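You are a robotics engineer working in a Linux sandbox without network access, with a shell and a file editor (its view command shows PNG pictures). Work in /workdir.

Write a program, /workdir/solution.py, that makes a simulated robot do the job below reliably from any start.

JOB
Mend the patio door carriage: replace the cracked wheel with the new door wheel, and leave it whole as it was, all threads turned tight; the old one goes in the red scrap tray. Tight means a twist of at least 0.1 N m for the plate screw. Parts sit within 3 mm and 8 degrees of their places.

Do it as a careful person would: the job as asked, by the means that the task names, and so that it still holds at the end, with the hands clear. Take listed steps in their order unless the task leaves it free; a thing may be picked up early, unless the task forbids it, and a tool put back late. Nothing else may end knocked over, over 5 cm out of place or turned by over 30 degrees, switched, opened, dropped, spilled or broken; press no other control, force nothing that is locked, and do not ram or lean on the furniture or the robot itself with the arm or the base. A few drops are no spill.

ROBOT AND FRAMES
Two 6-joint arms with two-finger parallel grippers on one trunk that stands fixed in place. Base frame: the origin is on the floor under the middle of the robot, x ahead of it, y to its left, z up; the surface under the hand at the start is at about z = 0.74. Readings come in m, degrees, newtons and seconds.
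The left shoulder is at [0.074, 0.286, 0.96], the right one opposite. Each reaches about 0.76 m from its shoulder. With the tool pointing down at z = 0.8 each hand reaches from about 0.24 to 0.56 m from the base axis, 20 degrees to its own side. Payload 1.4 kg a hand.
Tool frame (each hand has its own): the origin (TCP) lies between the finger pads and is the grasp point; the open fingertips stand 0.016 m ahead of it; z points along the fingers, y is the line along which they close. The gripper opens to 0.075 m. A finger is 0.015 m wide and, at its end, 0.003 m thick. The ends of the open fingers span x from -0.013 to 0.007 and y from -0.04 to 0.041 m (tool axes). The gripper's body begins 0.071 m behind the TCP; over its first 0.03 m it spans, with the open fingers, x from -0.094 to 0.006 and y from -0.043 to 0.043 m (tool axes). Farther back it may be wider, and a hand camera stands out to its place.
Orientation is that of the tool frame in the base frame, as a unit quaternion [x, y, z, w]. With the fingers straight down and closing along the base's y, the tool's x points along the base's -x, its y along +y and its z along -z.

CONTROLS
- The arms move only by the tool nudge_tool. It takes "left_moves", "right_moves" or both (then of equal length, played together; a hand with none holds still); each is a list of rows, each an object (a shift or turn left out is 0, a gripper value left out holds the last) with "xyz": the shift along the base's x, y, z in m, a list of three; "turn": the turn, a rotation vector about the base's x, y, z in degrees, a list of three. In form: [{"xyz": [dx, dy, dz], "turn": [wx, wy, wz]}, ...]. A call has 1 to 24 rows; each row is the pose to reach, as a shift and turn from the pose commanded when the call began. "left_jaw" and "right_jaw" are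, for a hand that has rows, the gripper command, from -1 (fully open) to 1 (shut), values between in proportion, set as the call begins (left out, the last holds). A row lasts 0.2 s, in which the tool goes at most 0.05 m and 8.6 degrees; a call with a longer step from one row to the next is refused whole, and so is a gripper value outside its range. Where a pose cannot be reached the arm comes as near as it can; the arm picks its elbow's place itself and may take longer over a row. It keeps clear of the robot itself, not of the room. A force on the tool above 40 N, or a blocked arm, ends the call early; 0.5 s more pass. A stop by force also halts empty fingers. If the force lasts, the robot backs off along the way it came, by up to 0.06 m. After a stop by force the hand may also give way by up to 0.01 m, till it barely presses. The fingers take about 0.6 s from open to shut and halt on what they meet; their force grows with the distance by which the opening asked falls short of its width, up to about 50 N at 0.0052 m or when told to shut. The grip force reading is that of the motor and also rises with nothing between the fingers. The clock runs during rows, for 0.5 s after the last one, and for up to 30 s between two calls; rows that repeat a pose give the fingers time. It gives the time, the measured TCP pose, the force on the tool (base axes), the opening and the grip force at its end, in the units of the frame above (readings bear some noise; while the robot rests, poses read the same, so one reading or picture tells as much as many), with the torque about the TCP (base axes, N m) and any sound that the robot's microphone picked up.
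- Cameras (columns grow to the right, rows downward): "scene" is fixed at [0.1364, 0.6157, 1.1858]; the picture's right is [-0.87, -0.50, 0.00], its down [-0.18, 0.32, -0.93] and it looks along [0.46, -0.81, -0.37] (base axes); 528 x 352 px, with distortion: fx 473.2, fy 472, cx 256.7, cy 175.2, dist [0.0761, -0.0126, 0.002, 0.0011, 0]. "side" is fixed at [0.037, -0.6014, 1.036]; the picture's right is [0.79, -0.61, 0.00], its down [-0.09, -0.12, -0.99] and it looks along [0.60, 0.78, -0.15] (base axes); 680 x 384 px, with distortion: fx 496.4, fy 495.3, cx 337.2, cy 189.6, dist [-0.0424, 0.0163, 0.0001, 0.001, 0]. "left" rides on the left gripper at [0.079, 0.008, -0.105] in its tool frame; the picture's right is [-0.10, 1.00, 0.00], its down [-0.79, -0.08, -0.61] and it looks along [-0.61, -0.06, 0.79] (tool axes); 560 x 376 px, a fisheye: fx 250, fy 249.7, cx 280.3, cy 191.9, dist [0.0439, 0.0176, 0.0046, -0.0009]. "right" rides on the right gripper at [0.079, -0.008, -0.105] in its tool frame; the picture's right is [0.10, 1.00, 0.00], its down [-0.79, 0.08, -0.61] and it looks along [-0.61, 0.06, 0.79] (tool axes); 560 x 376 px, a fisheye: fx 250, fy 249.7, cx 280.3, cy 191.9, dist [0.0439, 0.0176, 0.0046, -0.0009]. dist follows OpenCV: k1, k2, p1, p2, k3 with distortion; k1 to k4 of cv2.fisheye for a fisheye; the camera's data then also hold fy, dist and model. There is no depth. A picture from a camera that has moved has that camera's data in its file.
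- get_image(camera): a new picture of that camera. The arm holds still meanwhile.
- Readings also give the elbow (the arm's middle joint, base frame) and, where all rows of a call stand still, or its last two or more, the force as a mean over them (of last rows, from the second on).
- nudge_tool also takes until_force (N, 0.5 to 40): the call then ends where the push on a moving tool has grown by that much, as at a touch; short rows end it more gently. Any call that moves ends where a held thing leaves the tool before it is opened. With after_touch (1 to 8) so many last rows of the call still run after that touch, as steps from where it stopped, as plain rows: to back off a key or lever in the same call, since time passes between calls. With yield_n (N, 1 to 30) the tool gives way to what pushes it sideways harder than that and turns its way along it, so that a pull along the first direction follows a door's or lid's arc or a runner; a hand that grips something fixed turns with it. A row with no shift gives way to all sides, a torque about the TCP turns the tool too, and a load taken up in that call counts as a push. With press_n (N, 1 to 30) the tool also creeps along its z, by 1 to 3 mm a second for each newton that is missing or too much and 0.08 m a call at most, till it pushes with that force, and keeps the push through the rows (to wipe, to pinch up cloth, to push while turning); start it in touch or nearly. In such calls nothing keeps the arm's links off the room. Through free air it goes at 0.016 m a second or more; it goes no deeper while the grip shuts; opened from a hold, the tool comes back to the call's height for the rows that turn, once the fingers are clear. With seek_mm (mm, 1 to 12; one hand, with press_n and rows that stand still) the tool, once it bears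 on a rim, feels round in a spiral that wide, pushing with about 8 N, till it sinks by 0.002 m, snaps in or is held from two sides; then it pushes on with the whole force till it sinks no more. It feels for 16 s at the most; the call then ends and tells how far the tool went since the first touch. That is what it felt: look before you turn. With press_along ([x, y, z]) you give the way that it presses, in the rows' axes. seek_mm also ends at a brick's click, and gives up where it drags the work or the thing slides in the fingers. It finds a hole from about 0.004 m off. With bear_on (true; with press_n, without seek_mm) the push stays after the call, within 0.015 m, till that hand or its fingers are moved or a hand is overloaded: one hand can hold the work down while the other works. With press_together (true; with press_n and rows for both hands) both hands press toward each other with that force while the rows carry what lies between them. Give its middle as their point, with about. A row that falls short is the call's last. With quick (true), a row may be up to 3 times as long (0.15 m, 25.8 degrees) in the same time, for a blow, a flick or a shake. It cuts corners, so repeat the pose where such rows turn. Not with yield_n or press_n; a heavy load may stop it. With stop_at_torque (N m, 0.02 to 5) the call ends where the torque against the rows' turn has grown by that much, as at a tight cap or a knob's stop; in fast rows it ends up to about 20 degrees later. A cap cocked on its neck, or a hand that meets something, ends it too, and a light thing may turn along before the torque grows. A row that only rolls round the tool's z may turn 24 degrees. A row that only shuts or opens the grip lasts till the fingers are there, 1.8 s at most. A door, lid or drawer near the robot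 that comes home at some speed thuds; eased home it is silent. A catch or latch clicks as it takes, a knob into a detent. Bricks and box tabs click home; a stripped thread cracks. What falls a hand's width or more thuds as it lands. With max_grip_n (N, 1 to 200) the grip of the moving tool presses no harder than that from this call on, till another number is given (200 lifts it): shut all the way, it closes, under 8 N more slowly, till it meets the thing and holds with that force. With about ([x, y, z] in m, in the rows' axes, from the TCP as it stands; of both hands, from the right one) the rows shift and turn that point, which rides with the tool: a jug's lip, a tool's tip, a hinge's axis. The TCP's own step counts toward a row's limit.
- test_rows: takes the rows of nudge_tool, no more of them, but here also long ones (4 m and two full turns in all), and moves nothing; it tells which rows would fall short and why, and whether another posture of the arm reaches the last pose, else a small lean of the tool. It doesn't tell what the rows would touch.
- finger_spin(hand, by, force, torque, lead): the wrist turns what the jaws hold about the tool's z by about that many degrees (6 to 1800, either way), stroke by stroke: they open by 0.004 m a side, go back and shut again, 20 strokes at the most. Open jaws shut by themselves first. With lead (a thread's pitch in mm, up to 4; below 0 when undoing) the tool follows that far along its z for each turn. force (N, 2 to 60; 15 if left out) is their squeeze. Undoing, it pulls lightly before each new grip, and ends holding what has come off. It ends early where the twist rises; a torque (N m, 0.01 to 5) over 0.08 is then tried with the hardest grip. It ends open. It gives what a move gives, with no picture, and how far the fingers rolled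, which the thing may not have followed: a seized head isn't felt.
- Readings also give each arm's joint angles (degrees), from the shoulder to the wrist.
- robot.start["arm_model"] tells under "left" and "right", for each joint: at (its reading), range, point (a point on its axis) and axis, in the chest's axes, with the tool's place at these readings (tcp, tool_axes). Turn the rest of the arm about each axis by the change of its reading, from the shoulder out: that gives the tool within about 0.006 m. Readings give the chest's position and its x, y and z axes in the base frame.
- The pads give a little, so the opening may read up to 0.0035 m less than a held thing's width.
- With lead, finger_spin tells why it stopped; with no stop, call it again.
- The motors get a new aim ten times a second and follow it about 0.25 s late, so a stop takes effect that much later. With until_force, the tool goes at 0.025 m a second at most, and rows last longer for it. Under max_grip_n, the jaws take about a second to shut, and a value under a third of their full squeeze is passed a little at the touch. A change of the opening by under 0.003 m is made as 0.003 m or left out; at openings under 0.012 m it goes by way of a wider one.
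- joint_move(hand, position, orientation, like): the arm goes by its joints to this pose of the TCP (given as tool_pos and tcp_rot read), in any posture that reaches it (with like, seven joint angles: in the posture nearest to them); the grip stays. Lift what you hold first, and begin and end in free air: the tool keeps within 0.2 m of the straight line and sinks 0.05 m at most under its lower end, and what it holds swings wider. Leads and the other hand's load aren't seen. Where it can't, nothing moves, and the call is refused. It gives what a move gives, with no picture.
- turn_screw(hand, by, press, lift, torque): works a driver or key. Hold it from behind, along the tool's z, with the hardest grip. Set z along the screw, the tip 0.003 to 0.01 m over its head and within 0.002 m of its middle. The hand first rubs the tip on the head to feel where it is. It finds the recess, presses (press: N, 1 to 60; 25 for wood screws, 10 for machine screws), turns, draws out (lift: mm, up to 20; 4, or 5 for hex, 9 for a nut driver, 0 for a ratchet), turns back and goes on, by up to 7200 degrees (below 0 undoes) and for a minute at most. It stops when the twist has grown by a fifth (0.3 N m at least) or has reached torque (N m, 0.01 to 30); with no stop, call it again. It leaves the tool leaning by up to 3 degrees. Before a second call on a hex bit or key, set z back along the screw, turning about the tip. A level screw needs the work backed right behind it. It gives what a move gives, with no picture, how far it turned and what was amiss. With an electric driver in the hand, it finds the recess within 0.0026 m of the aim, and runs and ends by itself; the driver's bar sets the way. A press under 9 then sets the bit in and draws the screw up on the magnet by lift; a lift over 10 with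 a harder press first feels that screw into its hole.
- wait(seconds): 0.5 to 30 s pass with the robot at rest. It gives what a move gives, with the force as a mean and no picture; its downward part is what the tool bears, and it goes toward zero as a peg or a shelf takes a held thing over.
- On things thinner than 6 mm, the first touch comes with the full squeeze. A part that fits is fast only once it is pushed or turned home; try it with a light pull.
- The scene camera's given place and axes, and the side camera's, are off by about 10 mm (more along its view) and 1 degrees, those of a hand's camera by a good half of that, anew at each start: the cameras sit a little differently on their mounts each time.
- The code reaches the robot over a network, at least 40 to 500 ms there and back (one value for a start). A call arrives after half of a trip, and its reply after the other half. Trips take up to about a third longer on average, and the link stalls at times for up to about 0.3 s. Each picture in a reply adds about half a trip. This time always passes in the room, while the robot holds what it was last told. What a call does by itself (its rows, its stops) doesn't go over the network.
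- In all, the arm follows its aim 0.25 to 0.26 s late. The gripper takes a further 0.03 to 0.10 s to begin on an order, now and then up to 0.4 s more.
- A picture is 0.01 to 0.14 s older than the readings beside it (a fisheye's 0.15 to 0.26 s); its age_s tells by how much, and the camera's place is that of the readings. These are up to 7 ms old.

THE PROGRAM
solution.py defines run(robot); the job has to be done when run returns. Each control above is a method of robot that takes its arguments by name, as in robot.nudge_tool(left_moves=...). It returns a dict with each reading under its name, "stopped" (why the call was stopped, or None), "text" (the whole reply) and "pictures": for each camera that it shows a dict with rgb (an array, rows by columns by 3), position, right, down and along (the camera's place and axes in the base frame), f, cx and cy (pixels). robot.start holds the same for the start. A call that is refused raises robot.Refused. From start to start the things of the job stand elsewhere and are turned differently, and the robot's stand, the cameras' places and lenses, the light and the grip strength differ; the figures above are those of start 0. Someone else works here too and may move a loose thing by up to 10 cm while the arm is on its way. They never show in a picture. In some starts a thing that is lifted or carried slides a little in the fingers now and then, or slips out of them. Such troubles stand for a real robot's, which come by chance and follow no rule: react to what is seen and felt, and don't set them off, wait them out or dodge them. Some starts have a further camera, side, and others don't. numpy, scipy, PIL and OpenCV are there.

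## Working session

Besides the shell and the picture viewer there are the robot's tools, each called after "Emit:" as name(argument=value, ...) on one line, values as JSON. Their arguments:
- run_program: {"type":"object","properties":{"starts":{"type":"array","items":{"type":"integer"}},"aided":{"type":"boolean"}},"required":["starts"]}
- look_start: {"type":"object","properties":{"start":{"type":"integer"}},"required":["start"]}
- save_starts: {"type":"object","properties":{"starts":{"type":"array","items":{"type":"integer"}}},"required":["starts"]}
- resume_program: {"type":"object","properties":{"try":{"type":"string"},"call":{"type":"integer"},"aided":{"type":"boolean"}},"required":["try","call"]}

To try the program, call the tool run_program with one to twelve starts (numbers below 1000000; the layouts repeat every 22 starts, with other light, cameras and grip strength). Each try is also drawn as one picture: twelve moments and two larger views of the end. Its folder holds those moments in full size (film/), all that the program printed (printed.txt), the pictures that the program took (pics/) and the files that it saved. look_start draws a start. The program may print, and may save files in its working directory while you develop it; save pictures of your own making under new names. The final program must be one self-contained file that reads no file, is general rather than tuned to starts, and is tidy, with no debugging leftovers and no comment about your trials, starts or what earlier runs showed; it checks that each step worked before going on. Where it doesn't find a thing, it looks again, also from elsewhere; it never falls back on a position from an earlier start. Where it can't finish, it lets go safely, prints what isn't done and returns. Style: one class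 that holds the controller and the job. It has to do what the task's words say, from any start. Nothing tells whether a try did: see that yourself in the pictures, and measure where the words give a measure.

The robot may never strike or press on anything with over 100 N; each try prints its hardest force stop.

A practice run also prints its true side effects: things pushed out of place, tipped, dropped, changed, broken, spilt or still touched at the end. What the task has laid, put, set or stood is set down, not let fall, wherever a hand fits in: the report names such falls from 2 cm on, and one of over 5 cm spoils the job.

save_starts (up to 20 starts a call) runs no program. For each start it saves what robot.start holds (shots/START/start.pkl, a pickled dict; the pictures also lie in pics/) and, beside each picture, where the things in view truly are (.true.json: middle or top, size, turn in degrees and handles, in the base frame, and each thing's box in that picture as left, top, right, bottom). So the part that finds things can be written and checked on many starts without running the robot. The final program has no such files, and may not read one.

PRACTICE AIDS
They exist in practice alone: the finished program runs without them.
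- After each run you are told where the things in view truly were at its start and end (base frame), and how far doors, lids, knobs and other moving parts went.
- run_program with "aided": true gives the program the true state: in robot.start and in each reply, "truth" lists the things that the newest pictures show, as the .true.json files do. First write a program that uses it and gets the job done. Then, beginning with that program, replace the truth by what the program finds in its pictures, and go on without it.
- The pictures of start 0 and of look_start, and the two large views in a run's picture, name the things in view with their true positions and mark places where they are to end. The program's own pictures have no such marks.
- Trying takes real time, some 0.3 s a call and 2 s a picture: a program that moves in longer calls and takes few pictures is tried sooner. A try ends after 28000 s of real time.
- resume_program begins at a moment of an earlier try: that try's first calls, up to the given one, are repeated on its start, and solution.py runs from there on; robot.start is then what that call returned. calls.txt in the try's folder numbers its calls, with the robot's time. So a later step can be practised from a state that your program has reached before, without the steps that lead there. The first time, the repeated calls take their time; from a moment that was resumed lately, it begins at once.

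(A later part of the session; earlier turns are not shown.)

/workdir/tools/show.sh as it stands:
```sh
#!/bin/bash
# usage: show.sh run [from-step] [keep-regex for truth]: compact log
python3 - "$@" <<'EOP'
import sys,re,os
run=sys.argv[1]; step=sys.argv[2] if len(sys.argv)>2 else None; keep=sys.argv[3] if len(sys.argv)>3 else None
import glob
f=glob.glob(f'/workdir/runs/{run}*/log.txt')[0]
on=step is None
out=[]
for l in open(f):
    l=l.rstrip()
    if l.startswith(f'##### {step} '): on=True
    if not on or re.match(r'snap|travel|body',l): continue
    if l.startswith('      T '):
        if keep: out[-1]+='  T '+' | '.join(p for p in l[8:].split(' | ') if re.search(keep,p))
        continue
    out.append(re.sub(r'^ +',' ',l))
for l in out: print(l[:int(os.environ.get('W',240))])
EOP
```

Emit:
run_program(starts=[7,9,10,11,12,13,14,15,16,18,20,21], aided=true)

```text
start 7: the program ran to its end; ended at 823 s after 370 calls; force stops 0; side effects: none; picture: runs/031_start7/film.png
truly, at the start (base frame, m): door wheel middle [0.579, -0.121, 0.748], turned -84.0 degrees; door wheel middle [0.434, -0.24, 0.764], turned -90.0 degrees; side plate middle [0.44, -0.2, 0.788], turned -90.0 degrees; plate screw middle [0.44, -0.106, 0.782], turned -90.0 degrees; plate screw middle [0.44, -0.294, 0.782], turned -90.0 degrees; cracked wheel middle [0.434, -0.16, 0.764], turned -90.0 degrees; red scrap tray top [0.55, 0.008, 0.744], turned -3.0 degrees; electric cross screwdriver middle [0.57, -0.421, 0.899], turned -66.0 degrees; way bar (green end pushed in: it drives in; red: o middle [0.566, -0.423, 0.848], slid to 0.005 (shut -0.005, open 0.005); carriage body middle [0.44, -0.2, 0.767], turned -90.0 degrees; electric cross screwdriver shaft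 middle [0.571, -0.421, 0.795], turned to -0.0 degrees (shut 0.0, open 360.0); tool block middle [0.571, -0.421, 0.775], turned -66.0 degrees; scrap tray middle [0.55, 0.008, 0.754], turned -93.0 degrees
truly, at the end (base frame, m): door wheel middle [0.434, -0.16, 0.764], turned -95.0 degrees; door wheel middle [0.433, -0.24, 0.764], turned -90.0 degrees; side plate middle [0.44, -0.2, 0.788], turned -90.0 degrees; plate screw middle [0.44, -0.294, 0.782], turned 176.0 degrees; cracked wheel middle [0.551, 0.009, 0.752], turned -68.0 degrees; red scrap tray top [0.55, 0.008, 0.744], turned -3.0 degrees; electric cross screwdriver middle [0.573, -0.422, 0.899], turned -66.0 degrees; way bar (green end pushed in: it drives in; red: o middle [0.567, -0.424, 0.848], slid to 0.005 (shut -0.005, open 0.005); carriage body middle [0.44, -0.2, 0.767], turned -90.0 degrees; electric cross screwdriver shaft middle [0.571, -0.421, 0.795], turned to 6795.8 degrees (shut 0.0, open 360.0); tool block middle [0.571, -0.421, 0.775], turned -66.0 degrees
truly, parts that move: way bar (green end pushed in: it drives in; red: o slides from -5 (shut) to 5 (open) mm: 5 at the start, -5 to 5 on the way, 5 at the end; electric cross screwdriver shaft turns from 0 (shut) to 360 (open) degrees: -0 at the start, -0 to 9944.1 on the way, 6795.8 at the end

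start 9: the program ran to its end; ended at 593 s after 274 calls; force stops 0; side effects: bog spacer is still touched; picture: runs/031_start9/film.png
truly, at the start (base frame, m): door wheel middle [0.386, -0.076, 0.748], turned 27.0 degrees; door wheel middle [0.484, -0.14, 0.764], turned -90.0 degrees; side plate middle [0.49, -0.1, 0.788], turned -90.0 degrees; plate screw middle [0.49, -0.006, 0.782], turned -90.0 degrees; plate screw middle [0.49, -0.194, 0.782], turned -90.0 degrees; cracked wheel middle [0.484, -0.06, 0.764], turned -90.0 degrees; red scrap tray top [0.381, 0.106, 0.744], turned -120.0 degrees; electric cross screwdriver middle [0.491, -0.375, 0.899], turned -70.0 degrees; scrap tray middle [0.381, 0.106, 0.754], turned 150.0 degrees; way bar (green end pushed in: it drives in; red: o middle [0.487, -0.377, 0.848], slid to 0.005 (shut -0.005, open 0.005); electric cross screwdriver shaft middle [0.492, -0.375, 0.795], turned to -0.0 degrees (shut 0.0, open 360.0); tool block middle [0.492, -0.375, 0.775], turned -70.0 degrees; carriage body middle [0.49, -0.1, 0.767], turned -90.0 degrees; leaflet middle [0.726, -0.198, 0.873], turned -110.0 degrees
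truly, at the end (base frame, m): door wheel middle [0.484, -0.06, 0.764], turned 1.0 degrees; spacer ring middle [0.481, -0.06, 0.82], turned -88.0 degrees; door wheel middle [0.484, -0.14, 0.764], turned -90.0 degrees; spacer ring middle [0.484, -0.14, 0.775], turned -90.0 degrees; side plate middle [0.369, -0.244, 0.749], turned -90.0 degrees; plate screw middle [0.37, -0.152, 0.748], turned 14.0 degrees; plate screw middle [0.37, -0.337, 0.748], turned 134.0 degrees; cracked wheel middle [0.383, 0.106, 0.752], turned -47.0 degrees; red scrap tray top [0.381, 0.106, 0.744], turned -120.0 degrees; carriage body middle [0.49, -0.1, 0.767], turned -90.0 degrees; scrap tray middle [0.381, 0.106, 0.754], turned 150.0 degrees; leaflet middle [0.726, -0.198, 0.873], turned -110.0 degrees; way bar (green end pushed in: it drives in; red: o middle [0.496, -0.374, 0.848], slid to -0.005 (shut -0.005, open 0.005); electric cross screwdriver shaft middle [0.491, -0.375, 0.795], turned to 12318.2 degrees (shut 0.0, open 360.0); tool block middle [0.491, -0.375, 0.775], turned -70.0 degrees; electric cross screwdriver middle [0.491, -0.377, 0.899], turned -70.0 degrees
truly, parts that move: way bar (green end pushed in: it drives in; red: o slides from -5 (shut) to 5 (open) mm: 5 at the start, -5 to 5 on the way, -5 at the end; electric cross screwdriver shaft turns from 0 (shut) to 360 (open) degrees: -0 at the start, -0 to 12318.2 on the way, 12318.2 at the end
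Trying again: the spacer doesn't sit on its seat.
Trying again: the arm stopped early: stopped in row 11 (right hand): the arm was blocked; the commanded pose is now the measured one.
Trying again: the spacer doesn't sit on its seat.
Trying again: the arm stopped early: stopped in row 6 (right hand): the arm was blocked; the commanded pose is now the measured one.
The spacer is felt in the hand, but hard to see.
Trying again: the spacer can't be made out in the hand.
Trying again: the spacer can't be made out in the hand.
Unfinished: the spacer can't be made out in the hand

start 10: the program ran to its end; ended at 876 s after 420 calls; force stops 0; side effects: none; picture: runs/031_start10/film.png
truly, at the start (base frame, m): door wheel middle [0.632, -0.152, 0.748], turned -111.0 degrees; door wheel middle [0.534, -0.24, 0.764], turned -90.0 degrees; side plate middle [0.54, -0.2, 0.788], turned -90.0 degrees; plate screw middle [0.54, -0.106, 0.782], turned -90.0 degrees; plate screw middle [0.54, -0.294, 0.782], turned -90.0 degrees; cracked wheel middle [0.534, -0.16, 0.764], turned -90.0 degrees; red scrap tray top [0.573, 0.028, 0.744], turned 4.0 degrees; electric cross screwdriver middle [0.59, -0.453, 0.899], turned -102.0 degrees; carriage body middle [0.54, -0.2, 0.767], turned -90.0 degrees; way bar (green end pushed in: it drives in; red: o middle [0.586, -0.452, 0.848], slid to 0.005 (shut -0.005, open 0.005); scrap tray middle [0.573, 0.028, 0.754], turned -86.0 degrees; electric cross screwdriver shaft middle [0.591, -0.453, 0.795], turned to -0.0 degrees (shut 0.0, open 360.0); tool block middle [0.591, -0.454, 0.775], turned -102.0 degrees
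truly, at the end (base frame, m): door wheel middle [0.535, -0.16, 0.764], turned -121.0 degrees; spacer ring middle [0.534, -0.16, 0.775], turned -90.0 degrees; door wheel middle [0.534, -0.24, 0.764], turned -90.0 degrees; side plate middle [0.54, -0.2, 0.788], turned -90.0 degrees; plate screw middle [0.54, -0.106, 0.782], turned 18.0 degrees; plate screw middle [0.54, -0.294, 0.782], turned 48.0 degrees; cracked wheel middle [0.571, 0.026, 0.752], turned -67.0 degrees; red scrap tray top [0.573, 0.028, 0.744], turned 4.0 degrees; electric cross screwdriver middle [0.589, -0.455, 0.899], turned -102.0 degrees; way bar (green end pushed in: it drives in; red: o middle [0.585, -0.453, 0.848], slid to 0.005 (shut -0.005, open 0.005); electric cross screwdriver shaft middle [0.591, -0.454, 0.795], turned to 6738.2 degrees (shut 0.0, open 360.0); tool block middle [0.592, -0.454, 0.775], turned -102.0 degrees; carriage body middle [0.54, -0.2, 0.767], turned -90.0 degrees
truly, parts that move: way bar (green end pushed in: it drives in; red: o slides from -5 (shut) to 5 (open) mm: 5 at the start, -5 to 5 on the way, 5 at the end; electric cross screwdriver shaft turns from 0 (shut) to 360 (open) degrees: -0 at the start, -0 to 9882.7 on the way, 6738.2 at the end
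Trying again: the driver doesn't go into its hole.
Trying again: the driver doesn't go into its hole.
Trying again: there is no room to grip the new wheel.
Trying again: the arm stopped early: stopped in row 7 (right hand): the arm was blocked (hand on something outside); the commanded pose is now the measured one.

start 11: the program ran to its end; ended at 1015 s after 421 calls; force stops 0; side effects: none; picture: runs/031_start11/film.png
truly, at the start (base frame, m): door wheel middle [0.487, 0.081, 0.748], turned -7.0 degrees; door wheel middle [0.484, -0.14, 0.764], turned -90.0 degrees; side plate middle [0.49, -0.1, 0.788], turned -90.0 degrees; plate screw middle [0.49, -0.006, 0.782], turned -90.0 degrees; plate screw middle [0.49, -0.194, 0.782], turned -90.0 degrees; cracked wheel middle [0.484, -0.06, 0.764], turned -90.0 degrees; red scrap tray top [0.633, 0.03, 0.744], turned -42.0 degrees; carriage body middle [0.49, -0.1, 0.767], turned -90.0 degrees; electric cross screwdriver middle [0.619, -0.316, 0.899], turned -80.0 degrees; way bar (green end pushed in: it drives in; red: o middle [0.614, -0.317, 0.848], slid to 0.005 (shut -0.005, open 0.005); electric cross screwdriver shaft middle [0.619, -0.316, 0.795], turned to -0.0 degrees (shut 0.0, open 360.0); tool block middle [0.62, -0.316, 0.775], turned -80.0 degrees; scrap tray middle [0.633, 0.03, 0.754], turned -132.0 degrees
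truly, at the end (base frame, m): door wheel middle [0.484, -0.06, 0.764], turned -68.0 degrees; door wheel middle [0.484, -0.14, 0.764], turned -90.0 degrees; side plate middle [0.49, -0.1, 0.788], turned -90.0 degrees; plate screw middle [0.49, -0.006, 0.782], turned -4.0 degrees; plate screw middle [0.49, -0.194, 0.782], turned -71.0 degrees; cracked wheel middle [0.63, 0.031, 0.752], turned -125.0 degrees; red scrap tray top [0.633, 0.03, 0.744], turned -42.0 degrees; electric cross screwdriver middle [0.623, -0.317, 0.899], turned -80.0 degrees; way bar (green end pushed in: it drives in; red: o middle [0.617, -0.317, 0.849], slid to 0.005 (shut -0.005, open 0.005); electric cross screwdriver shaft middle [0.62, -0.316, 0.795], turned to 8152.8 degrees (shut 0.0, open 360.0); carriage body middle [0.49, -0.1, 0.767], turned -90.0 degrees; tool block middle [0.62, -0.316, 0.775], turned -80.0 degrees
truly, parts that move: way bar (green end pushed in: it drives in; red: o slides from -5 (shut) to 5 (open) mm: 5 at the start, -5 to 5 on the way, 5 at the end; electric cross screwdriver shaft turns from 0 (shut) to 360 (open) degrees: -0 at the start, -0 to 11255.6 on the way, 8152.8 at the end
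Trying again: the new wheel is not where it was.
Trying again: the driver doesn't go into its hole.
Trying again: the driver doesn't go into its hole.

start 12: the program ran to its end; ended at 59 s after 20 calls; force stops 0; side effects: none; picture: runs/031_start12/film.png
truly, at the start (base frame, m): door wheel middle [0.63, -0.015, 0.748], turned -135.0 degrees; door wheel middle [0.484, -0.14, 0.764], turned -90.0 degrees; side plate middle [0.49, -0.1, 0.788], turned -90.0 degrees; plate screw middle [0.49, -0.006, 0.782], turned -90.0 degrees; cracked wheel middle [0.484, -0.06, 0.764], turned -90.0 degrees; red scrap tray top [0.527, 0.141, 0.744], turned -25.0 degrees; electric cross screwdriver middle [0.56, -0.378, 0.899], turned -105.0 degrees; way bar (green end pushed in: it drives in; red: o middle [0.556, -0.377, 0.848], slid to 0.005 (shut -0.005, open 0.005); carriage body middle [0.49, -0.1, 0.767], turned -90.0 degrees; scrap tray middle [0.527, 0.141, 0.754], turned -115.0 degrees; electric cross screwdriver shaft middle [0.561, -0.379, 0.795], turned to -0.0 degrees (shut 0.0, open 360.0); tool block middle [0.561, -0.379, 0.775], turned -105.0 degrees
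truly, at the end (base frame, m): door wheel middle [0.63, -0.015, 0.748], turned -135.0 degrees; door wheel middle [0.484, -0.14, 0.764], turned -90.0 degrees; side plate middle [0.49, -0.1, 0.788], turned -90.0 degrees; plate screw middle [0.49, -0.006, 0.782], turned -90.0 degrees; cracked wheel middle [0.484, -0.06, 0.764], turned -90.0 degrees; red scrap tray top [0.527, 0.141, 0.744], turned -25.0 degrees; electric cross screwdriver middle [0.56, -0.378, 0.899], turned -105.0 degrees; way bar (green end pushed in: it drives in; red: o middle [0.556, -0.377, 0.848], slid to 0.005 (shut -0.005, open 0.005); tool block middle [0.561, -0.379, 0.775], turned -105.0 degrees; scrap tray middle [0.527, 0.141, 0.754], turned -115.0 degrees; carriage body middle [0.49, -0.1, 0.767], turned -90.0 degrees
truly, parts that move: way bar (green end pushed in: it drives in; red: o slides from -5 (shut) to 5 (open) mm: 5 at the start, 5 to 5 on the way, 5 at the end; electric cross screwdriver shaft turns from 0 (shut) to 360 (open) degrees: -0 at the start, -0 to -0 on the way, -0 at the end
Unfinished: the driver is out of reach

start 13: the program ran to its end; ended at 770 s after 366 calls; force stops 0; side effects: none; picture: runs/031_start13/film.png
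truly, at the start (base frame, m): door wheel middle [0.391, 0.006, 0.748], turned 1.0 degrees; door wheel middle [0.484, -0.14, 0.764], turned -90.0 degrees; side plate middle [0.49, -0.1, 0.788], turned -90.0 degrees; plate screw middle [0.49, -0.006, 0.782], turned -90.0 degrees; plate screw middle [0.49, -0.194, 0.782], turned -90.0 degrees; cracked wheel middle [0.484, -0.06, 0.764], turned -90.0 degrees; red scrap tray top [0.608, 0.112, 0.744], turned 3.0 degrees; electric cross screwdriver middle [0.525, -0.304, 0.899], turned -58.0 degrees; way bar (green end pushed in: it drives in; red: o middle [0.521, -0.306, 0.848], slid to 0.005 (shut -0.005, open 0.005); electric cross screwdriver shaft middle [0.526, -0.303, 0.795], turned to -0.0 degrees (shut 0.0, open 360.0); carriage body middle [0.49, -0.1, 0.767], turned -90.0 degrees; tool block middle [0.526, -0.303, 0.775], turned -58.0 degrees; scrap tray middle [0.608, 0.112, 0.754], turned -87.0 degrees
truly, at the end (base frame, m): door wheel middle [0.484, -0.06, 0.764], turned -30.0 degrees; door wheel middle [0.484, -0.14, 0.764], turned -90.0 degrees; side plate middle [0.49, -0.1, 0.788], turned -90.0 degrees; plate screw middle [0.49, -0.006, 0.782], turned 151.0 degrees; plate screw middle [0.49, -0.194, 0.782], turned -19.0 degrees; cracked wheel middle [0.611, 0.112, 0.752], turned -124.0 degrees; red scrap tray top [0.608, 0.112, 0.744], turned 3.0 degrees; electric cross screwdriver middle [0.529, -0.304, 0.899], turned -58.0 degrees; way bar (green end pushed in: it drives in; red: o middle [0.523, -0.306, 0.849], slid to 0.005 (shut -0.005, open 0.005); electric cross screwdriver shaft middle [0.526, -0.303, 0.795], turned to 6686.8 degrees (shut 0.0, open 360.0); tool block middle [0.526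, -0.303, 0.775], turned -58.0 degrees; carriage body middle [0.49, -0.1, 0.767], turned -90.0 degrees
truly, parts that move: way bar (green end pushed in: it drives in; red: o slides from -5 (shut) to 5 (open) mm: 5 at the start, -5 to 5 on the way, 5 at the end; electric cross screwdriver shaft turns from 0 (shut) to 360 (open) degrees: -0 at the start, -0 to 9837.4 on the way, 6686.8 at the end

start 14: the program ran to its end; ended at 801 s after 361 calls; force stops 0; side effects: none; picture: runs/031_start14/film.png
truly, at the start (base frame, m): door wheel middle [0.358, -0.114, 0.748], turned 20.0 degrees; door wheel middle [0.484, -0.14, 0.764], turned -90.0 degrees; side plate middle [0.49, -0.1, 0.788], turned -90.0 degrees; plate screw middle [0.49, -0.006, 0.782], turned -90.0 degrees; cracked wheel middle [0.484, -0.06, 0.764], turned -90.0 degrees; red scrap tray top [0.622, 0.124, 0.744], turned -19.0 degrees; electric cross screwdriver middle [0.538, -0.317, 0.899], turned -94.0 degrees; way bar (green end pushed in: it drives in; red: o middle [0.533, -0.317, 0.848], slid to 0.005 (shut -0.005, open 0.005); carriage body middle [0.49, -0.1, 0.767], turned -90.0 degrees; electric cross screwdriver shaft middle [0.538, -0.317, 0.795], turned to -0.0 degrees (shut 0.0, open 360.0); tool block middle [0.539, -0.317, 0.775], turned -94.0 degrees; leaflet middle [0.755, -0.211, 0.873], turned -93.0 degrees
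truly, at the end (base frame, m): door wheel middle [0.484, -0.06, 0.764], turned -2.0 degrees; door wheel middle [0.484, -0.14, 0.764], turned -90.0 degrees; side plate middle [0.49, -0.1, 0.788], turned -90.0 degrees; plate screw middle [0.49, -0.006, 0.782], turned -155.0 degrees; plate screw middle [0.49, -0.194, 0.782], turned -156.0 degrees; cracked wheel middle [0.623, 0.121, 0.752], turned -118.0 degrees; red scrap tray top [0.623, 0.125, 0.744], turned -20.0 degrees; electric cross screwdriver middle [0.541, -0.319, 0.899], turned -94.0 degrees; way bar (green end pushed in: it drives in; red: o middle [0.535, -0.318, 0.849], slid to 0.005 (shut -0.005, open 0.005); electric cross screwdriver shaft middle [0.539, -0.318, 0.795], turned to 7010.3 degrees (shut 0.0, open 360.0); tool block middle [0.538, -0.317, 0.775], turned -94.0 degrees; carriage body middle [0.49, -0.1, 0.767], turned -90.0 degrees
truly, parts that move: way bar (green end pushed in: it drives in; red: o slides from -5 (shut) to 5 (open) mm: 5 at the start, -5 to 5 on the way, 5 at the end; electric cross screwdriver shaft turns from 0 (shut) to 360 (open) degrees: -0 at the start, -0 to 10158.8 on the way, 7010.3 at the end

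start 15: the program ran to its end; ended at 727 s after 355 calls; force stops 0; side effects: none; picture: runs/031_start15/film.png
truly, at the start (base frame, m): door wheel middle [0.395, -0.035, 0.748], turned 60.0 degrees; door wheel middle [0.484, -0.09, 0.764], turned -90.0 degrees; side plate middle [0.49, -0.05, 0.788], turned -90.0 degrees; plate screw middle [0.49, 0.044, 0.782], turned -90.0 degrees; cracked wheel middle [0.484, -0.01, 0.764], turned -90.0 degrees; red scrap tray top [0.494, 0.175, 0.744], turned 77.0 degrees; electric cross screwdriver middle [0.433, -0.301, 0.899], turned -89.0 degrees; way bar (green end pushed in: it drives in; red: o middle [0.429, -0.301, 0.848], slid to 0.005 (shut -0.005, open 0.005); electric cross screwdriver shaft middle [0.434, -0.301, 0.795], turned to -0.0 degrees (shut 0.0, open 360.0); tool block middle [0.434, -0.301, 0.775], turned -89.0 degrees; carriage body middle [0.49, -0.05, 0.767], turned -90.0 degrees; scrap tray middle [0.494, 0.175, 0.754], turned -13.0 degrees
truly, at the end (base frame, m): door wheel middle [0.485, -0.01, 0.764], turned 31.0 degrees; door wheel middle [0.484, -0.09, 0.764], turned -90.0 degrees; side plate middle [0.49, -0.051, 0.788], turned -90.0 degrees; plate screw middle [0.49, 0.044, 0.782], turned -21.0 degrees; plate screw middle [0.49, -0.144, 0.782], turned -14.0 degrees; cracked wheel middle [0.495, 0.174, 0.752], turned -114.0 degrees; red scrap tray top [0.494, 0.175, 0.744], turned 77.0 degrees; electric cross screwdriver middle [0.434, -0.302, 0.899], turned -89.0 degrees; way bar (green end pushed in: it drives in; red: o middle [0.429, -0.302, 0.848], slid to 0.005 (shut -0.005, open 0.005); electric cross screwdriver shaft middle [0.434, -0.302,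 0.795], turned to 5880.4 degrees (shut 0.0, open 360.0); tool block middle [0.434, -0.301, 0.775], turned -89.0 degrees; scrap tray middle [0.494, 0.175, 0.754], turned -13.0 degrees
truly, parts that move: way bar (green end pushed in: it drives in; red: o slides from -5 (shut) to 5 (open) mm: 5 at the start, -5 to 5 on the way, 5 at the end; electric cross screwdriver shaft turns from 0 (shut) to 360 (open) degrees: -0 at the start, -0 to 9025.6 on the way, 5880.4 at the end

start 16: the program ran to its end; ended at 934 s after 408 calls; force stops 0; side effects: none; picture: runs/031_start16/film.png
truly, at the start (base frame, m): door wheel middle [0.373, -0.005, 0.748], turned -124.0 degrees; door wheel middle [0.484, -0.04, 0.764], turned -90.0 degrees; side plate middle [0.49, 0.0, 0.788], turned -90.0 degrees; plate screw middle [0.49, -0.094, 0.782], turned -90.0 degrees; cracked wheel middle [0.484, 0.04, 0.764], turned -90.0 degrees; red scrap tray top [0.62, 0.088, 0.744], turned -3.0 degrees; electric cross screwdriver middle [0.46, -0.232, 0.899], turned -63.0 degrees; way bar (green end pushed in: it drives in; red: o middle [0.455, -0.234, 0.848], slid to 0.005 (shut -0.005, open 0.005); electric cross screwdriver shaft middle [0.46, -0.231, 0.795], turned to -0.0 degrees (shut 0.0, open 360.0); tool block middle [0.46, -0.231, 0.775], turned -63.0 degrees; carriage body middle [0.49, 0.0, 0.767], turned -90.0 degrees; scrap tray middle [0.62, 0.088, 0.754], turned -93.0 degrees
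truly, at the end (base frame, m): door wheel middle [0.484, 0.041, 0.764], turned -165.0 degrees; door wheel middle [0.484, -0.039, 0.764], turned -91.0 degrees; side plate middle [0.49, 0.001, 0.788], turned -90.0 degrees; plate screw middle [0.49, -0.094, 0.782], turned -134.0 degrees; cracked wheel middle [0.622, 0.087, 0.752], turned -116.0 degrees; red scrap tray top [0.62, 0.088, 0.744], turned -3.0 degrees; electric cross screwdriver middle [0.464, -0.232, 0.899], turned -63.0 degrees; way bar (green end pushed in: it drives in; red: o middle [0.458, -0.234, 0.849], slid to 0.005 (shut -0.005, open 0.005); electric cross screwdriver shaft middle [0.46, -0.231, 0.795], turned to 7989.8 degrees (shut 0.0, open 360.0); tool block middle [0.46, -0.231, 0.775], turned -63.0 degrees
truly, parts that move: way bar (green end pushed in: it drives in; red: o slides from -5 (shut) to 5 (open) mm: 5 at the start, -5 to 5 on the way, 5 at the end; electric cross screwdriver shaft turns from 0 (shut) to 360 (open) degrees: -0 at the start, -0 to 11137.6 on the way, 7989.8 at the end
Trying again: the bit missed the recess.
Trying again: the bit missed the recess.

start 18: the program ran to its end; ended at 447 s after 198 calls; force stops 6, the hardest at 60 N; side effects: bog worn is still touched; picture: runs/031_start18/film.png
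truly, at the start (base frame, m): door wheel middle [0.374, -0.301, 0.748], turned 32.0 degrees; door wheel middle [0.484, -0.19, 0.764], turned -90.0 degrees; side plate middle [0.49, -0.15, 0.788], turned -90.0 degrees; plate screw middle [0.49, -0.056, 0.782], turned -90.0 degrees; plate screw middle [0.49, -0.244, 0.782], turned -90.0 degrees; cracked wheel middle [0.484, -0.11, 0.764], turned -90.0 degrees; red scrap tray top [0.621, -0.002, 0.744], turned -3.0 degrees; electric cross screwdriver middle [0.597, -0.351, 0.899], turned -83.0 degrees; carriage body middle [0.49, -0.15, 0.767], turned -90.0 degrees; way bar (green end pushed in: it drives in; red: o middle [0.593, -0.352, 0.848], slid to 0.005 (shut -0.005, open 0.005); electric cross screwdriver shaft middle [0.598, -0.351, 0.795], turned to -0.0 degrees (shut 0.0, open 360.0); tool block middle [0.598, -0.351, 0.775], turned -83.0 degrees; scrap tray middle [0.621, -0.002, 0.754], turned -93.0 degrees
truly, at the end (base frame, m): door wheel middle [0.374, -0.301, 0.748], turned 32.0 degrees; spacer ring middle [0.384, 0.027, 0.743], turned -46.0 degrees; door wheel middle [0.484, -0.19, 0.764], turned -90.0 degrees; spacer ring middle [0.484, -0.19, 0.775], turned -90.0 degrees; side plate middle [0.375, -0.134, 0.749], turned -90.0 degrees; plate screw middle [0.376, -0.039, 0.748], turned 98.0 degrees; plate screw middle [0.377, -0.227, 0.748], turned 6.0 degrees; cracked wheel middle [0.564, -0.026, 0.757], turned -79.0 degrees; red scrap tray top [0.58, -0.001, 0.744], turned 1.0 degrees; scrap tray middle [0.58, -0.001, 0.754], turned -89.0 degrees; carriage body middle [0.49, -0.15, 0.767], turned -90.0 degrees; leaflet middle [0.806, -0.099, 0.873], turned -92.0 degrees; tool block middle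 [0.599, -0.351, 0.775], turned -82.0 degrees; electric cross screwdriver shaft middle [0.599, -0.352, 0.795], turned to 11144.0 degrees (shut 0.0, open 360.0); way bar (green end pushed in: it drives in; red: o middle [0.605, -0.352, 0.848], slid to -0.005 (shut -0.005, open 0.005); electric cross screwdriver middle [0.601, -0.353, 0.899], turned -83.0 degrees
truly, parts that move: way bar (green end pushed in: it drives in; red: o slides from -5 (shut) to 5 (open) mm: 5 at the start, -5 to 5 on the way, -5 at the end; electric cross screwdriver shaft turns from 0 (shut) to 360 (open) degrees: -0 at the start, -0 to 11144 on the way, 11144 at the end
Trying again: the arm stopped early: stopped in row 11 (right hand): the force on the tool passed its limit at 40 N (the readings are from after the stop); the commanded pose is now the measured one.
Trying again: the arm stopped early: stopped in row 4 (right hand): the force on the tool passed its limit at 40 N (the readings are from after the stop); the commanded pose is now the measured one.
Trying again: the arm stopped early: stopped in row 3 (right hand): the force on the tool passed its limit at 40 N (the readings are from after the stop); the commanded pose is now the measured one.
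Trying again: the arm stopped early: stopped in row 2 (right hand): the force on the tool passed its limit at 40 N (the readings are from after the stop); the commanded pose is now the measured one.
Trying again: the arm stopped early: stopped in row 5 (right hand): the force on the tool passed its limit at 60 N (the readings are from after the stop); the commanded pose is now the measured one.
Trying again: the arm stopped early: stopped in row 7 (right hand): the force on the tool passed its limit at 40 N (the readings are from after the stop); the commanded pose is now the measured one.
Unfinished: the arm stopped early: stopped in row 7 (right hand): the force on the tool passed its limit at 40 N (the readings are from after the stop); the commanded pose is now the measured one

start 20: the program ran to its end; ended at 1084 s after 472 calls; force stops 0; side effects: none; picture: runs/031_start20/film.png
truly, at the start (base frame, m): door wheel middle [0.513, 0.181, 0.748], turned -84.0 degrees; door wheel middle [0.484, -0.04, 0.764], turned -90.0 degrees; side plate middle [0.49, 0.0, 0.788], turned -90.0 degrees; plate screw middle [0.49, 0.094, 0.782], turned -90.0 degrees; plate screw middle [0.49, -0.094, 0.782], turned -90.0 degrees; cracked wheel middle [0.484, 0.04, 0.764], turned -90.0 degrees; red scrap tray top [0.606, 0.066, 0.744], turned 90.0 degrees; electric cross screwdriver middle [0.558, -0.268, 0.899], turned -81.0 degrees; carriage body middle [0.49, 0.0, 0.767], turned -90.0 degrees; way bar (green end pushed in: it drives in; red: o middle [0.553, -0.268, 0.848], slid to 0.005 (shut -0.005, open 0.005); electric cross screwdriver shaft middle [0.558, -0.268, 0.795], turned to -0.0 degrees (shut 0.0, open 360.0); tool block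 middle [0.559, -0.268, 0.775], turned -81.0 degrees; scrap tray middle [0.606, 0.066, 0.754], turned 0.0 degrees
truly, at the end (base frame, m): door wheel middle [0.485, 0.04, 0.764], turned -157.0 degrees; door wheel middle [0.484, -0.04, 0.764], turned -90.0 degrees; side plate middle [0.49, 0.0, 0.788], turned -90.0 degrees; plate screw middle [0.49, 0.094, 0.782], turned -70.0 degrees; plate screw middle [0.49, -0.094, 0.782], turned -158.0 degrees; cracked wheel middle [0.608, 0.065, 0.752], turned -135.0 degrees; red scrap tray top [0.606, 0.066, 0.744], turned 90.0 degrees; electric cross screwdriver middle [0.562, -0.267, 0.899], turned -81.0 degrees; way bar (green end pushed in: it drives in; red: o middle [0.555, -0.268, 0.849], slid to 0.005 (shut -0.005, open 0.005); electric cross screwdriver shaft middle [0.559, -0.268, 0.795], turned to 8438.0 degrees (shut 0.0, open 360.0); tool block middle [0.558, -0.268, 0.775], turned -81.0 degrees
truly, parts that move: way bar (green end pushed in: it drives in; red: o slides from -5 (shut) to 5 (open) mm: 5 at the start, -5 to 5 on the way, 5 at the end; electric cross screwdriver shaft turns from 0 (shut) to 360 (open) degrees: -0 at the start, -0 to 11507.4 on the way, 8438 at the end
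Trying again: the spacer is not where it was.
Trying again: the spacer slipped out of the fingers.
Trying again: the bit missed the recess.

start 21: the program ran to its end; ended at 847 s after 392 calls; force stops 0; side effects: none; picture: runs/031_start21/film.png
truly, at the start (base frame, m): door wheel middle [0.656, -0.072, 0.748], turned -86.0 degrees; door wheel middle [0.484, -0.14, 0.764], turned -90.0 degrees; side plate middle [0.49, -0.1, 0.788], turned -90.0 degrees; plate screw middle [0.49, -0.006, 0.782], turned -90.0 degrees; plate screw middle [0.49, -0.194, 0.782], turned -90.0 degrees; cracked wheel middle [0.484, -0.06, 0.764], turned -90.0 degrees; red scrap tray top [0.526, 0.142, 0.744], turned 19.0 degrees; electric cross screwdriver middle [0.531, -0.377, 0.899], turned -118.0 degrees; carriage body middle [0.49, -0.1, 0.767], turned -90.0 degrees; way bar (green end pushed in: it drives in; red: o middle [0.526, -0.375, 0.848], slid to 0.005 (shut -0.005, open 0.005); electric cross screwdriver shaft middle [0.531, -0.377, 0.795], turned to -0.0 degrees (shut 0.0, open 360.0); tool block middle [0.531, -0.377, 0.775], turned -118.0 degrees; scrap tray middle [0.526, 0.142, 0.754], turned -71.0 degrees
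truly, at the end (base frame, m): door wheel middle [0.484, -0.06, 0.764], turned -126.0 degrees; door wheel middle [0.484, -0.14, 0.764], turned -90.0 degrees; side plate middle [0.49, -0.101, 0.788], turned -90.0 degrees; plate screw middle [0.49, -0.006, 0.782], turned 46.0 degrees; plate screw middle [0.49, -0.194, 0.782], turned 3.0 degrees; cracked wheel middle [0.526, 0.143, 0.752], turned -109.0 degrees; red scrap tray top [0.526, 0.142, 0.744], turned 19.0 degrees; electric cross screwdriver middle [0.533, -0.378, 0.899], turned -118.0 degrees; way bar (green end pushed in: it drives in; red: o middle [0.528, -0.375, 0.849], slid to 0.005 (shut -0.005, open 0.005); electric cross screwdriver shaft middle [0.531, -0.377, 0.795], turned to 6582.4 degrees (shut 0.0, open 360.0); tool block middle [0.531, -0.377, 0.775], turned -118.0 degrees; scrap tray middle [0.526, 0.142, 0.754], turned -71.0 degrees; carriage body middle [0.49, -0.1, 0.767], turned -90.0 degrees
truly, parts that move: way bar (green end pushed in: it drives in; red: o slides from -5 (shut) to 5 (open) mm: 5 at the start, -5 to 5 on the way, 5 at the end; electric cross screwdriver shaft turns from 0 (shut) to 360 (open) degrees: -0 at the start, -0 to 9737.2 on the way, 6582.4 at the end
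```

```bash
cd /workdir; grep -v "^snap\|play\|travel" runs/031_start12/log.txt | cut -c1-200 | head -50
```

```text
##### 0 find the carriage and the things round it
seat left 0.94 [-4.0, -0.7, 0.6, -0.4, 0.2, 0.2]
seat right 0.91 [5.3, 1.5, -7.6, -0.2, 0.3, 0.2]
spot stand 0.21 204 0.09 [ 0.7853 -0.5493  0.7531] 49
spot stand 0.23 173 0.1 [ 0.7254 -0.5011  0.764 ] 57
spot stand 0.19 178 0.07 [ 0.8365 -0.5932  0.7074] 49
spot stand 0.78 586 0.65 [ 0.4922 -0.0991  0.7412] 1
spot stand 0.4 129 0.13 [ 0.7498 -0.523   0.7648] 49
spot stand 0.4 132 0.13 [ 0.7837 -0.5523  0.743 ] 49
sight right stand 0.78 585 [0.0, -0.0, 1.2, -0.2, -0.2, 0.0] 0.0
sight right stand 0.77 573 [-0.6, 2.0, 0.0, 0.0, -0.1, 0.2] 7.5
sight right stand 0.79 352 [-2.5, 7.7, 0.9, 0.6, 0.1, -0.1] 1.1
spot block 0.23 69 0.08 [ 0.538  -0.377   0.7393] 35
spot block 0.2 19 0.03 [ 0.5334 -0.3131  0.7394] -13
spot block 0.41 94 0.19 [ 0.581  -0.4004  0.739 ] -103
spot block 0.5 120 0.27 [ 0.5587 -0.3793  0.7414] 139
spot block 0.29 59 0.1 [ 0.5604 -0.3773  0.7413] 51
spot block 0.44 94 0.19 [ 0.582  -0.3992  0.7389] 76
spot block 0.23 45 0.06 [ 0.5216 -0.337   0.7411] 12
spot block 0.86 141 0.49 [ 0.5678 -0.3762  0.7408] 165
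spot block 0.16 30 0.04 [ 0.513  -0.1563  0.7393] -87
spot block 0.14 17 0.03 [ 0.5786 -0.3488  0.7384] -5
spot block 0.12 29 0.03 [ 0.5842 -0.1612  0.7396] -94
spot block 0.17 34 0.05 [ 0.5107 -0.1415  0.7396] 2
spot tray 0.68 91 0.41 [0.5255 0.1403 0.7376] -25
spot tray 0.37 47 0.14 [0.5081 0.108  0.7431] -29
spot tray 0.23 27 0.06 [0.5821 0.2335 0.7429] -38
spot tray 0.62 74 0.33 [0.5318 0.1261 0.7387] 66
spot tray 0.67 83 0.38 [0.5236 0.1427 0.7379] -24
spot tray 0.37 44 0.14 [0.5063 0.1097 0.7428] -30
spot tray 0.21 20 0.05 [0.5818 0.2312 0.7424] -42
spot tray 0.63 70 0.32 [0.5304 0.1281 0.7384] 66
spot tray 0.89 135 0.75 [0.5249 0.1425 0.74  ] -24
spot tray 0.47 73 0.27 [0.5109 0.1122 0.742 ] -24
spot tray 0.35 48 0.15 [0.5611 0.222  0.7414] -25
spot tray 0.51 83 0.31 [0.5313 0.1279 0.7386] 66
spot new wheel 0.91 69 0.71 [ 0.6306 -0.0137  0.7401] 0
spot new wheel 0.22 13 0.04 [0.8538 0.045  0.7414] 0
spot new wheel 0.25 19 0.07 [ 0.7159 -0.2043  0.7395] 0
spot leaflet 0.97 46 0.44 [ 0.794  -0.027   0.7394] -10
spot leaflet 0.88 36 0.32 [ 0.7806 -0.0979  0.7397] -10
spot leaflet 0.74 34 0.25 [ 0.7667 -0.1719  0.7399] -10
spot leaflet 0.98 46 0.45 [ 0.7939 -0.024   0.7394] -10
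spot leaflet 0.9 36 0.33 [ 0.7808 -0.0946  0.7397] -10
spot leaflet 0.76 33 0.25 [ 0.7666 -0.1717  0.7399] -10
spot leaflet 0.9 123 0.67 [ 0.7934 -0.0228  0.7407] -10
spot leaflet 0.9 123 0.66 [ 0.794  -0.0228  0.7402] -10
spot leaflet 0.9 123 0.67 [ 0.7927 -0.0229  0.7412] -10
sight right stand 0.83 583 [-0.5, -1.4, -0.3, -0.0, 0.1, -0.1] 0.9
sight right stand 0.79 595 [0.7, 1.1, 0.9, -0.0, -0.2, -0.1] 1.5
```

```bash
cd /workdir && W=210 tools/show.sh 031_start9 9 'ring' | head -60
```

```text
##### 9 fit the spacer
plan spacer ('right', 0.17453292519943295)
 play 203 right 3 [-0.4, 0.4, -3.3, -0.2, 0.1, 0.0] [0.8, 0.4, -0.5] 0.0387  {'max_grip_n': 200, 'right_jaw': -0.040000000000000036}
 play 204 right 22 [-0.1, -0.9, 0.7, 0.2, -0.2, -0.1] [0.1, 1.2, 0.8] 0.0387
sight right stand 0.66 365 [-0.2, 0.1, -0.5, 0.0, 0.0, 0.1] 0.4
sight right spacer 0.81 39 [0.5, -0.3, -0.2, -0.0, -0.0, -0.0] 0.1
 play 206 right 15 [0.1, -0.7, 0.1, 0.1, -0.2, -0.0] [-0.6, 0.2, 0.0] 0.0387
sight right stand 0.62 262 [0.3, 0.3, -0.1, -0.0, -0.1, 0.1] 0.6
sight right spacer 0.75 36 [-0.0, -0.1, -0.1, -0.0, -0.0, -0.0] 0.1
 align [1.  0.3 2.5]
 play 208 right 13 [-0.5, 0.0, -1.0, -0.1, 0.2, 0.1] [-0.8, -1.1, 0.3] 0.0387
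 align [-0.5  0.1 -1.1]
 play 209 right 6 [1.8, 1.3, 3.8, 0.4, -0.2, 0.1] [-0.1, -0.4, 0.6] 0.0387
 sink [-1.8, -1.2, -4.0, -0.3, 0.3, -0.1]
 play 210 right 2 [2.1, 0.7, 3.3, 0.4, -0.2, 0.1] [0.9, 0.8, -0.6] 0.0387
 sink [-0.9, 0.3, -0.6, -0.1, 0.1, -0.0]
>> at the spacer [0.9, -0.3, 0.6, 0.1, -0.1, 0.0]  T er ring [-131, 95, 3] 0 | er ring [-6, -40, 35] 0
 play 211 right 7 [1.4, -0.3, 1.5, 0.2, -0.2, 0.1] [0.3, 0.3, -0.2] 0.0231  {'max_grip_n': 20, 'right_jaw': 1.0}
 play 212 right 7 [-0.5, -1.2, -4.3, -0.4, 0.4, 0.0] [0.1, 0.0, -0.1] 0.0231
>> lifted spacer [-0.5, -1.3, -4.5, -0.4, 0.4, 0.0]  spacer@[-132.0, 94.7, 21.6]  T er ring [-131, 94, 24] 1 | er ring [-6, -40, 35] 0
sight right stand 0.63 280 [0.1, 0.3, -0.1, 0.0, -0.0, 0.0] 0.9
refine spacer 1 0.72 21 [0.3, 0.5, -2.9, 1.9, -1.8, 0.0] 5
 play 214 right 24 [-0.2, 0.4, 0.4, -0.1, 0.2, 0.1] [0.6, 0.4, 0.1] 0.0231
 play 215 right 1 [-0.2, 0.4, 0.4, -0.1, 0.2, 0.1] [0.0, 0.2, -0.3] 0.0231
sight right stand 0.78 582 [2.9, 1.0, 0.4, 0.1, 0.0, 0.0] 6.6
refine spacer 1 0.71 21 [-0.0, 0.1, -0.2, 0.0, -0.0, 0.0] 1
 align [-2.5  0.6  9.3]
 play 217 right 13 [0.2, -0.6, -2.0, 0.0, 0.1, -0.1] [-0.5, 0.5, -1.0] 0.0231
 align [ 0.1 -0.6 -2. ]
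sight right stand 0.77 563 [0.1, -0.2, 0.0, 0.0, 0.1, -0.0] 1.3
refine spacer 1 0.78 23 [0.1, -0.1, -0.1, -0.0, -0.2, -0.0] 1
 align [ 0.3 -0.1  5.1]
 play 219 right 13 [-0.0, -0.4, 1.7, -0.1, -0.0, -0.1] [0.3, -1.2, 0.3] 0.0231
 align [-0.  -0.4  1.7]
>> over the pin  spacer@[-6.0, 39.6, 51.7]  T er ring [-7, 39, 58] 3 | er ring [-6, -40, 35] 0
 play 220 right 16 [-0.2, 0.1, 0.3, 0.1, -0.2, -0.1] [-0.6, -0.9, -0.7] 0.0231
>> seeking  spacer@[-6.1, 40.2, 42.4]  T er ring [-7, 39, 49] 3 | er ring [-6, -40, 35] 0
 play 221 right 6 [0.3, 0.0, -1.6, -0.1, -0.2, 0.0] [-0.7, -0.3, 1.0] 0.0231
>> pushed [-0.7, -0.3, 1.0]  spacer@[-5.5, 40.0, 29.9]  T er ring [-6, 39, 36] 3 | er ring [-6, -40, 35] 0
 play 222 right 2 [0.4, -0.1, -1.7, -0.1, -0.1, -0.1] [0.3, 0.3, -0.4] 0.0231
 play 223 right 3 [0.2, -0.4, -1.5, -0.2, 0.0, -0.1] [0.2, -1.4, -0.8] 0.0351  {'max_grip_n': 200, 'right_jaw': 0.06666666666666654}
 play 224 right 11 [-1.6, -1.3, 1.5, -0.2, 0.3, -0.1] [1.9, 1.0, 0.6] 0.0351
sight right stand 0.4 319 [7.7, 5.1, 3.3, 0.4, -0.8, 0.2] 79.4
refine spacer 1 0.21 10 [0.3, -0.8, 0.2, 0.0, 0.0, 0.0] 1
>> seated spacer [0.0, 0.0, 0.0, 0.0, 0.0, 0.0]  T er ring [-6, 39, 35] 0 | er ring [-6, -40, 35] 0
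PRINT Trying again: the spacer doesn't sit on its seat.
 play 228 right 11 [1.6, 2.2, -6.7, 1.1, -1.3, -0.0] [-0.8, -0.5, -0.9] 0.0351 stopped in row 11 (right hand): the arm was blocked; the commanded pose is now the measured one  stops so far: 1 stopped in row 11 
PRINT Trying again: the arm stopped early: stopped in row 11 (right hand): the arm was blocked; the commanded pose is now the measured one.
plan spacer ('right', 0.17453292519943295)
 play 229 right 3 [-5.4, -2.9, -2.0, -0.6, 1.3, -0.2] [-1.5, -0.7, -1.8] 0.039  {'max_grip_n': 200, 'right_jaw': -0.040000000000000036} stops so far: 1
 play 230 right 22 [-2.6, -1.3, 8.2, -0.1, -0.1, -0.1] [-1.0, -0.2, 0.1] 0.039   stops so far: 1
sight right stand 0.76 624 [0.1, -0.3, -0.1, -0.0, 0.1, 0.0] 0.4
 play 232 right 15 [-1.9, -0.8, 4.8, 0.1, 0.0, 0.0] [-0.3, 0.4, -0.2] 0.039   stops so far: 1
sight right stand 0.76 593 [-0.9, -0.1, -0.2, -0.0, 0.1, 0.0] 2.7
 align [-1.  -0.3  6.9]
 play 234 right 13 [-0.1, 0.2, 1.9, 0.0, -0.3, -0.0] [0.0, 0.5, 0.5] 0.039   stops so far: 1
 align [-0.   0.3  2. ]
 play 235 right 6 [0.6, 0.5, 5.1, 0.2, -0.4, -0.1] [-1.0, 0.0, 0.2] 0.039   stops so far: 1
 sink [-0.5, -0.5, -5.3, -0.2, 0.4, 0.1]
 play 236 right 2 [0.4, 0.8, 5.1, 0.2, -0.5, -0.2] [0.6, 0.4, -0.1] 0.039   stops so far: 1
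```

```bash
cd /workdir && W=230 tools/show.sh 031_start18 7 'd wheel|tray' | head -60; grep "travel" runs/031_start18/log.txt | tail -12
```

```text
##### 7 scrap the cracked wheel
plan cracked wheel ('right', 0.5585053606381855)
 play 173 right 3 [-0.2, -1.3, -4.0, -0.2, 0.2, -0.1] [-0.5, 0.7, -0.5] 0.0592  {'max_grip_n': 200, 'right_jaw': -0.5733333333333333}
 play 174 right 22 [-0.3, -0.2, -1.1, 0.0, 0.2, 0.0] [-0.1, 0.0, -0.2] 0.0592
sight right stand 0.79 598 [0.5, -1.2, 0.6, -0.1, -0.0, -0.1] 2.7
 play 176 right 14 [0.9, 0.2, 1.8, 0.1, -0.4, 0.1] [0.1, 0.2, -0.1] 0.0592
sight right stand 0.72 516 [-0.4, 0.5, -0.2, 0.0, 0.0, 0.0] 1.8
 align [1.8 0.2 5. ]
 play 178 right 13 [-0.2, -0.4, 0.2, -0.1, 0.0, -0.1] [-0.2, 0.7, -0.2] 0.0592
 align [-0.2 -0.4  0.3]
 play 179 right 6 [2.0, 1.0, 3.1, 0.0, -0.2, 0.0] [-0.2, 0.2, 0.3] 0.0592
 sink [-2.0, -1.2, -3.0, -0.1, 0.2, -0.0]
 play 180 right 2 [2.0, 0.8, 3.7, 0.0, -0.3, 0.0] [-0.5, 1.3, 0.5] 0.0592
 sink [-0.6, -0.2, -1.4, -0.0, 0.1, -0.0]
 play 181 right 2 [2.0, 0.3, 3.5, 0.2, -0.4, 0.0] [-1.2, -0.3, 0.2] 0.0592
 sink [-0.2, 0.4, -0.2, -0.2, 0.1, -0.0]
>> at the cracked wheel [0.2, -0.4, 0.2, 0.2, -0.1, 0.0]  T d wheel [-6, 40, 24] 0 | ap tray [131, 148, 14] 0
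 play 182 right 7 [1.2, 0.5, 1.7, 0.2, -0.3, 0.1] [-0.3, 0.3, 1.0] 0.0426  {'max_grip_n': 25, 'right_jaw': 1.0}
 play 183 right 11 [-3.5, -1.2, -6.1, -0.3, 0.7, 0.2] [0.3, 0.1, -0.6] 0.0426
>> lifted cracked wheel [-3.6, -1.6, -5.7, -0.3, 0.7, 0.2]  cracked wheel@[-9.3, 38.6, 55.8]  T d wheel [-9, 38, 63] 1 | ap tray [131, 148, 14] 0
sight right stand 0.76 501 [-0.1, 0.0, 0.5, -0.0, -0.0, 0.1] 1.4
refine cracked wheel 1 0.62 36 [-1.2, -0.4, -0.9, 0.2, -0.9, -0.0] 5
 play 185 right 20 [-1.5, -0.6, -2.7, -0.1, 0.5, 0.0] [-3.0, -1.8, -0.9] 0.0426
refine cracked wheel 1 0.63 37 [-0.4, -0.4, 0.1, -0.1, 0.2, -0.0] 5
sight right tray 0.75 116 [4.7, 6.2, -0.8, 0.0, -0.2, -1.3] 2.2
 align [-5.9 -6.8  4.7]
 play 187 right 13 [-17.2, -11.8, -39.5, -2.6, 4.4, -0.1] [3.9, 1.9, -0.8] 0.0422 stopped in row 11 (right hand): the force on the tool passed its limit at 40 N (the readings are from after the stop); the commanded pose is now the
PRINT Trying again: the arm stopped early: stopped in row 11 (right hand): the force on the tool passed its limit at 40 N (the readings are from after the stop); the commanded pose is now the measured one.
 play 188 right 7 [-1.3, -0.8, 9.2, 0.3, -0.6, 0.0] [-11.1, -6.5, -3.0] 0.0422   stops so far: 1, the hardest at 40 N
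 play 189 right 15 [-22.1, -15.3, -38.0, -3.1, 5.7, -0.7] [4.9, 3.0, 0.2] 0.0416 stopped in row 4 (right hand): the force on the tool passed its limit at 40 N (the readings are from after the stop); the commanded pose is now the m
PRINT Trying again: the arm stopped early: stopped in row 4 (right hand): the force on the tool passed its limit at 40 N (the readings are from after the stop); the commanded pose is now the measured one.
 play 190 right 7 [-5.8, -4.1, -2.0, -0.4, 0.7, -0.1] [-19.9, -10.9, -1.8] 0.0416   stops so far: 2, the hardest at 40 N
 play 191 right 14 [-43.0, -26.0, -38.5, -5.6, 10.5, -0.2] [0.4, -0.7, -1.4] 0.0416 stopped in row 3 (right hand): the force on the tool passed its limit at 40 N (the readings are from after the stop); the commanded pose is now th
PRINT Trying again: the arm stopped early: stopped in row 3 (right hand): the force on the tool passed its limit at 40 N (the readings are from after the stop); the commanded pose is now the measured one.
 play 192 right 7 [-8.6, -6.1, -2.2, -0.9, 1.6, -0.2] [-16.6, -9.9, -2.7] 0.0416   stops so far: 3, the hardest at 40 N
 play 193 right 16 [-26.0, -15.9, -40.6, -3.5, 6.2, -0.2] [-23.9, -13.2, -3.8] 0.0416   stops so far: 3, the hardest at 40 N
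refine cracked wheel 1 0.68 32 [0.9, 0.4, 2.1, 4.0, -4.1, -0.5] 5
sight right tray 0.7 110 [-11.5, 1.1, -0.4, -0.1, -0.1, -2.2] 3.4
 align [-13.9 -18.9 -27.9]
 play 195 right 14 [-10.1, -13.9, -34.0, -1.0, 2.6, 1.2] [2.7, 3.4, -0.6] 0.0416 stopped in row 2 (right hand): the force on the tool passed its limit at 40 N (the readings are from after the stop); the commanded pose is now the m
PRINT Trying again: the arm stopped early: stopped in row 2 (right hand): the force on the tool passed its limit at 40 N (the readings are from after the stop); the commanded pose is now the measured one.
 play 196 right 7 [-2.0, -1.2, 0.3, -0.1, 0.3, -0.0] [-5.0, -2.8, 0.0] 0.0416   stops so far: 4, the hardest at 40 N
 play 197 right 15 [-20.4, -11.8, -32.5, -2.2, 4.9, -0.5] [-0.5, 0.1, 2.7] 0.0416 stopped in row 5 (right hand): the force on the tool passed its limit at 60 N (the readings are from after the stop); the commanded pose is now the 
PRINT Trying again: the arm stopped early: stopped in row 5 (right hand): the force on the tool passed its limit at 60 N (the readings are from after the stop); the commanded pose is now the measured one.
 play 198 right 7 [2.1, 1.2, -25.3, 0.7, -1.0, -0.2] [3.6, 1.2, -1.2] 0.0416 stopped in row 7 (right hand): the force on the tool passed its limit at 40 N (the readings are from after the stop); the commanded pose is now the measu
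PRINT Trying again: the arm stopped early: stopped in row 7 (right hand): the force on the tool passed its limit at 40 N (the readings are from after the stop); the commanded pose is now the measured one.
PRINT Unfinished: the arm stopped early: stopped in row 7 (right hand): the force on the tool passed its limit at 40 N (the readings are from after the stop); the commanded pose is now the measured one
travel right [ 0.5127 -0.1121  0.8269] lift 0 least 44
travel right [ 0.3978 -0.1     0.8044] lift 0 least 15
travel right [ 0.505  -0.0724  0.8392] lift 0 least 40
travel right [ 0.5049 -0.0724  0.8132] lift 0 least 41
travel right [0.3985 0.0585 0.7968] lift 0.02 least 33
travel right [ 0.501  -0.0735  0.8252] lift 0 least 26
travel right [ 0.5011 -0.0736  0.7992] lift 0 least 25
travel right [0.636  0.0388 0.8028] lift 0 least 14
travel right [0.6405 0.0452 0.8027] lift 0 least 20
travel right [0.6405 0.0452 0.8027] lift 0 least 16
travel right [0.6405 0.0452 0.8027] lift 0 least 16
travel right [0.6285 0.0458 0.8006] lift 0 least 16
```

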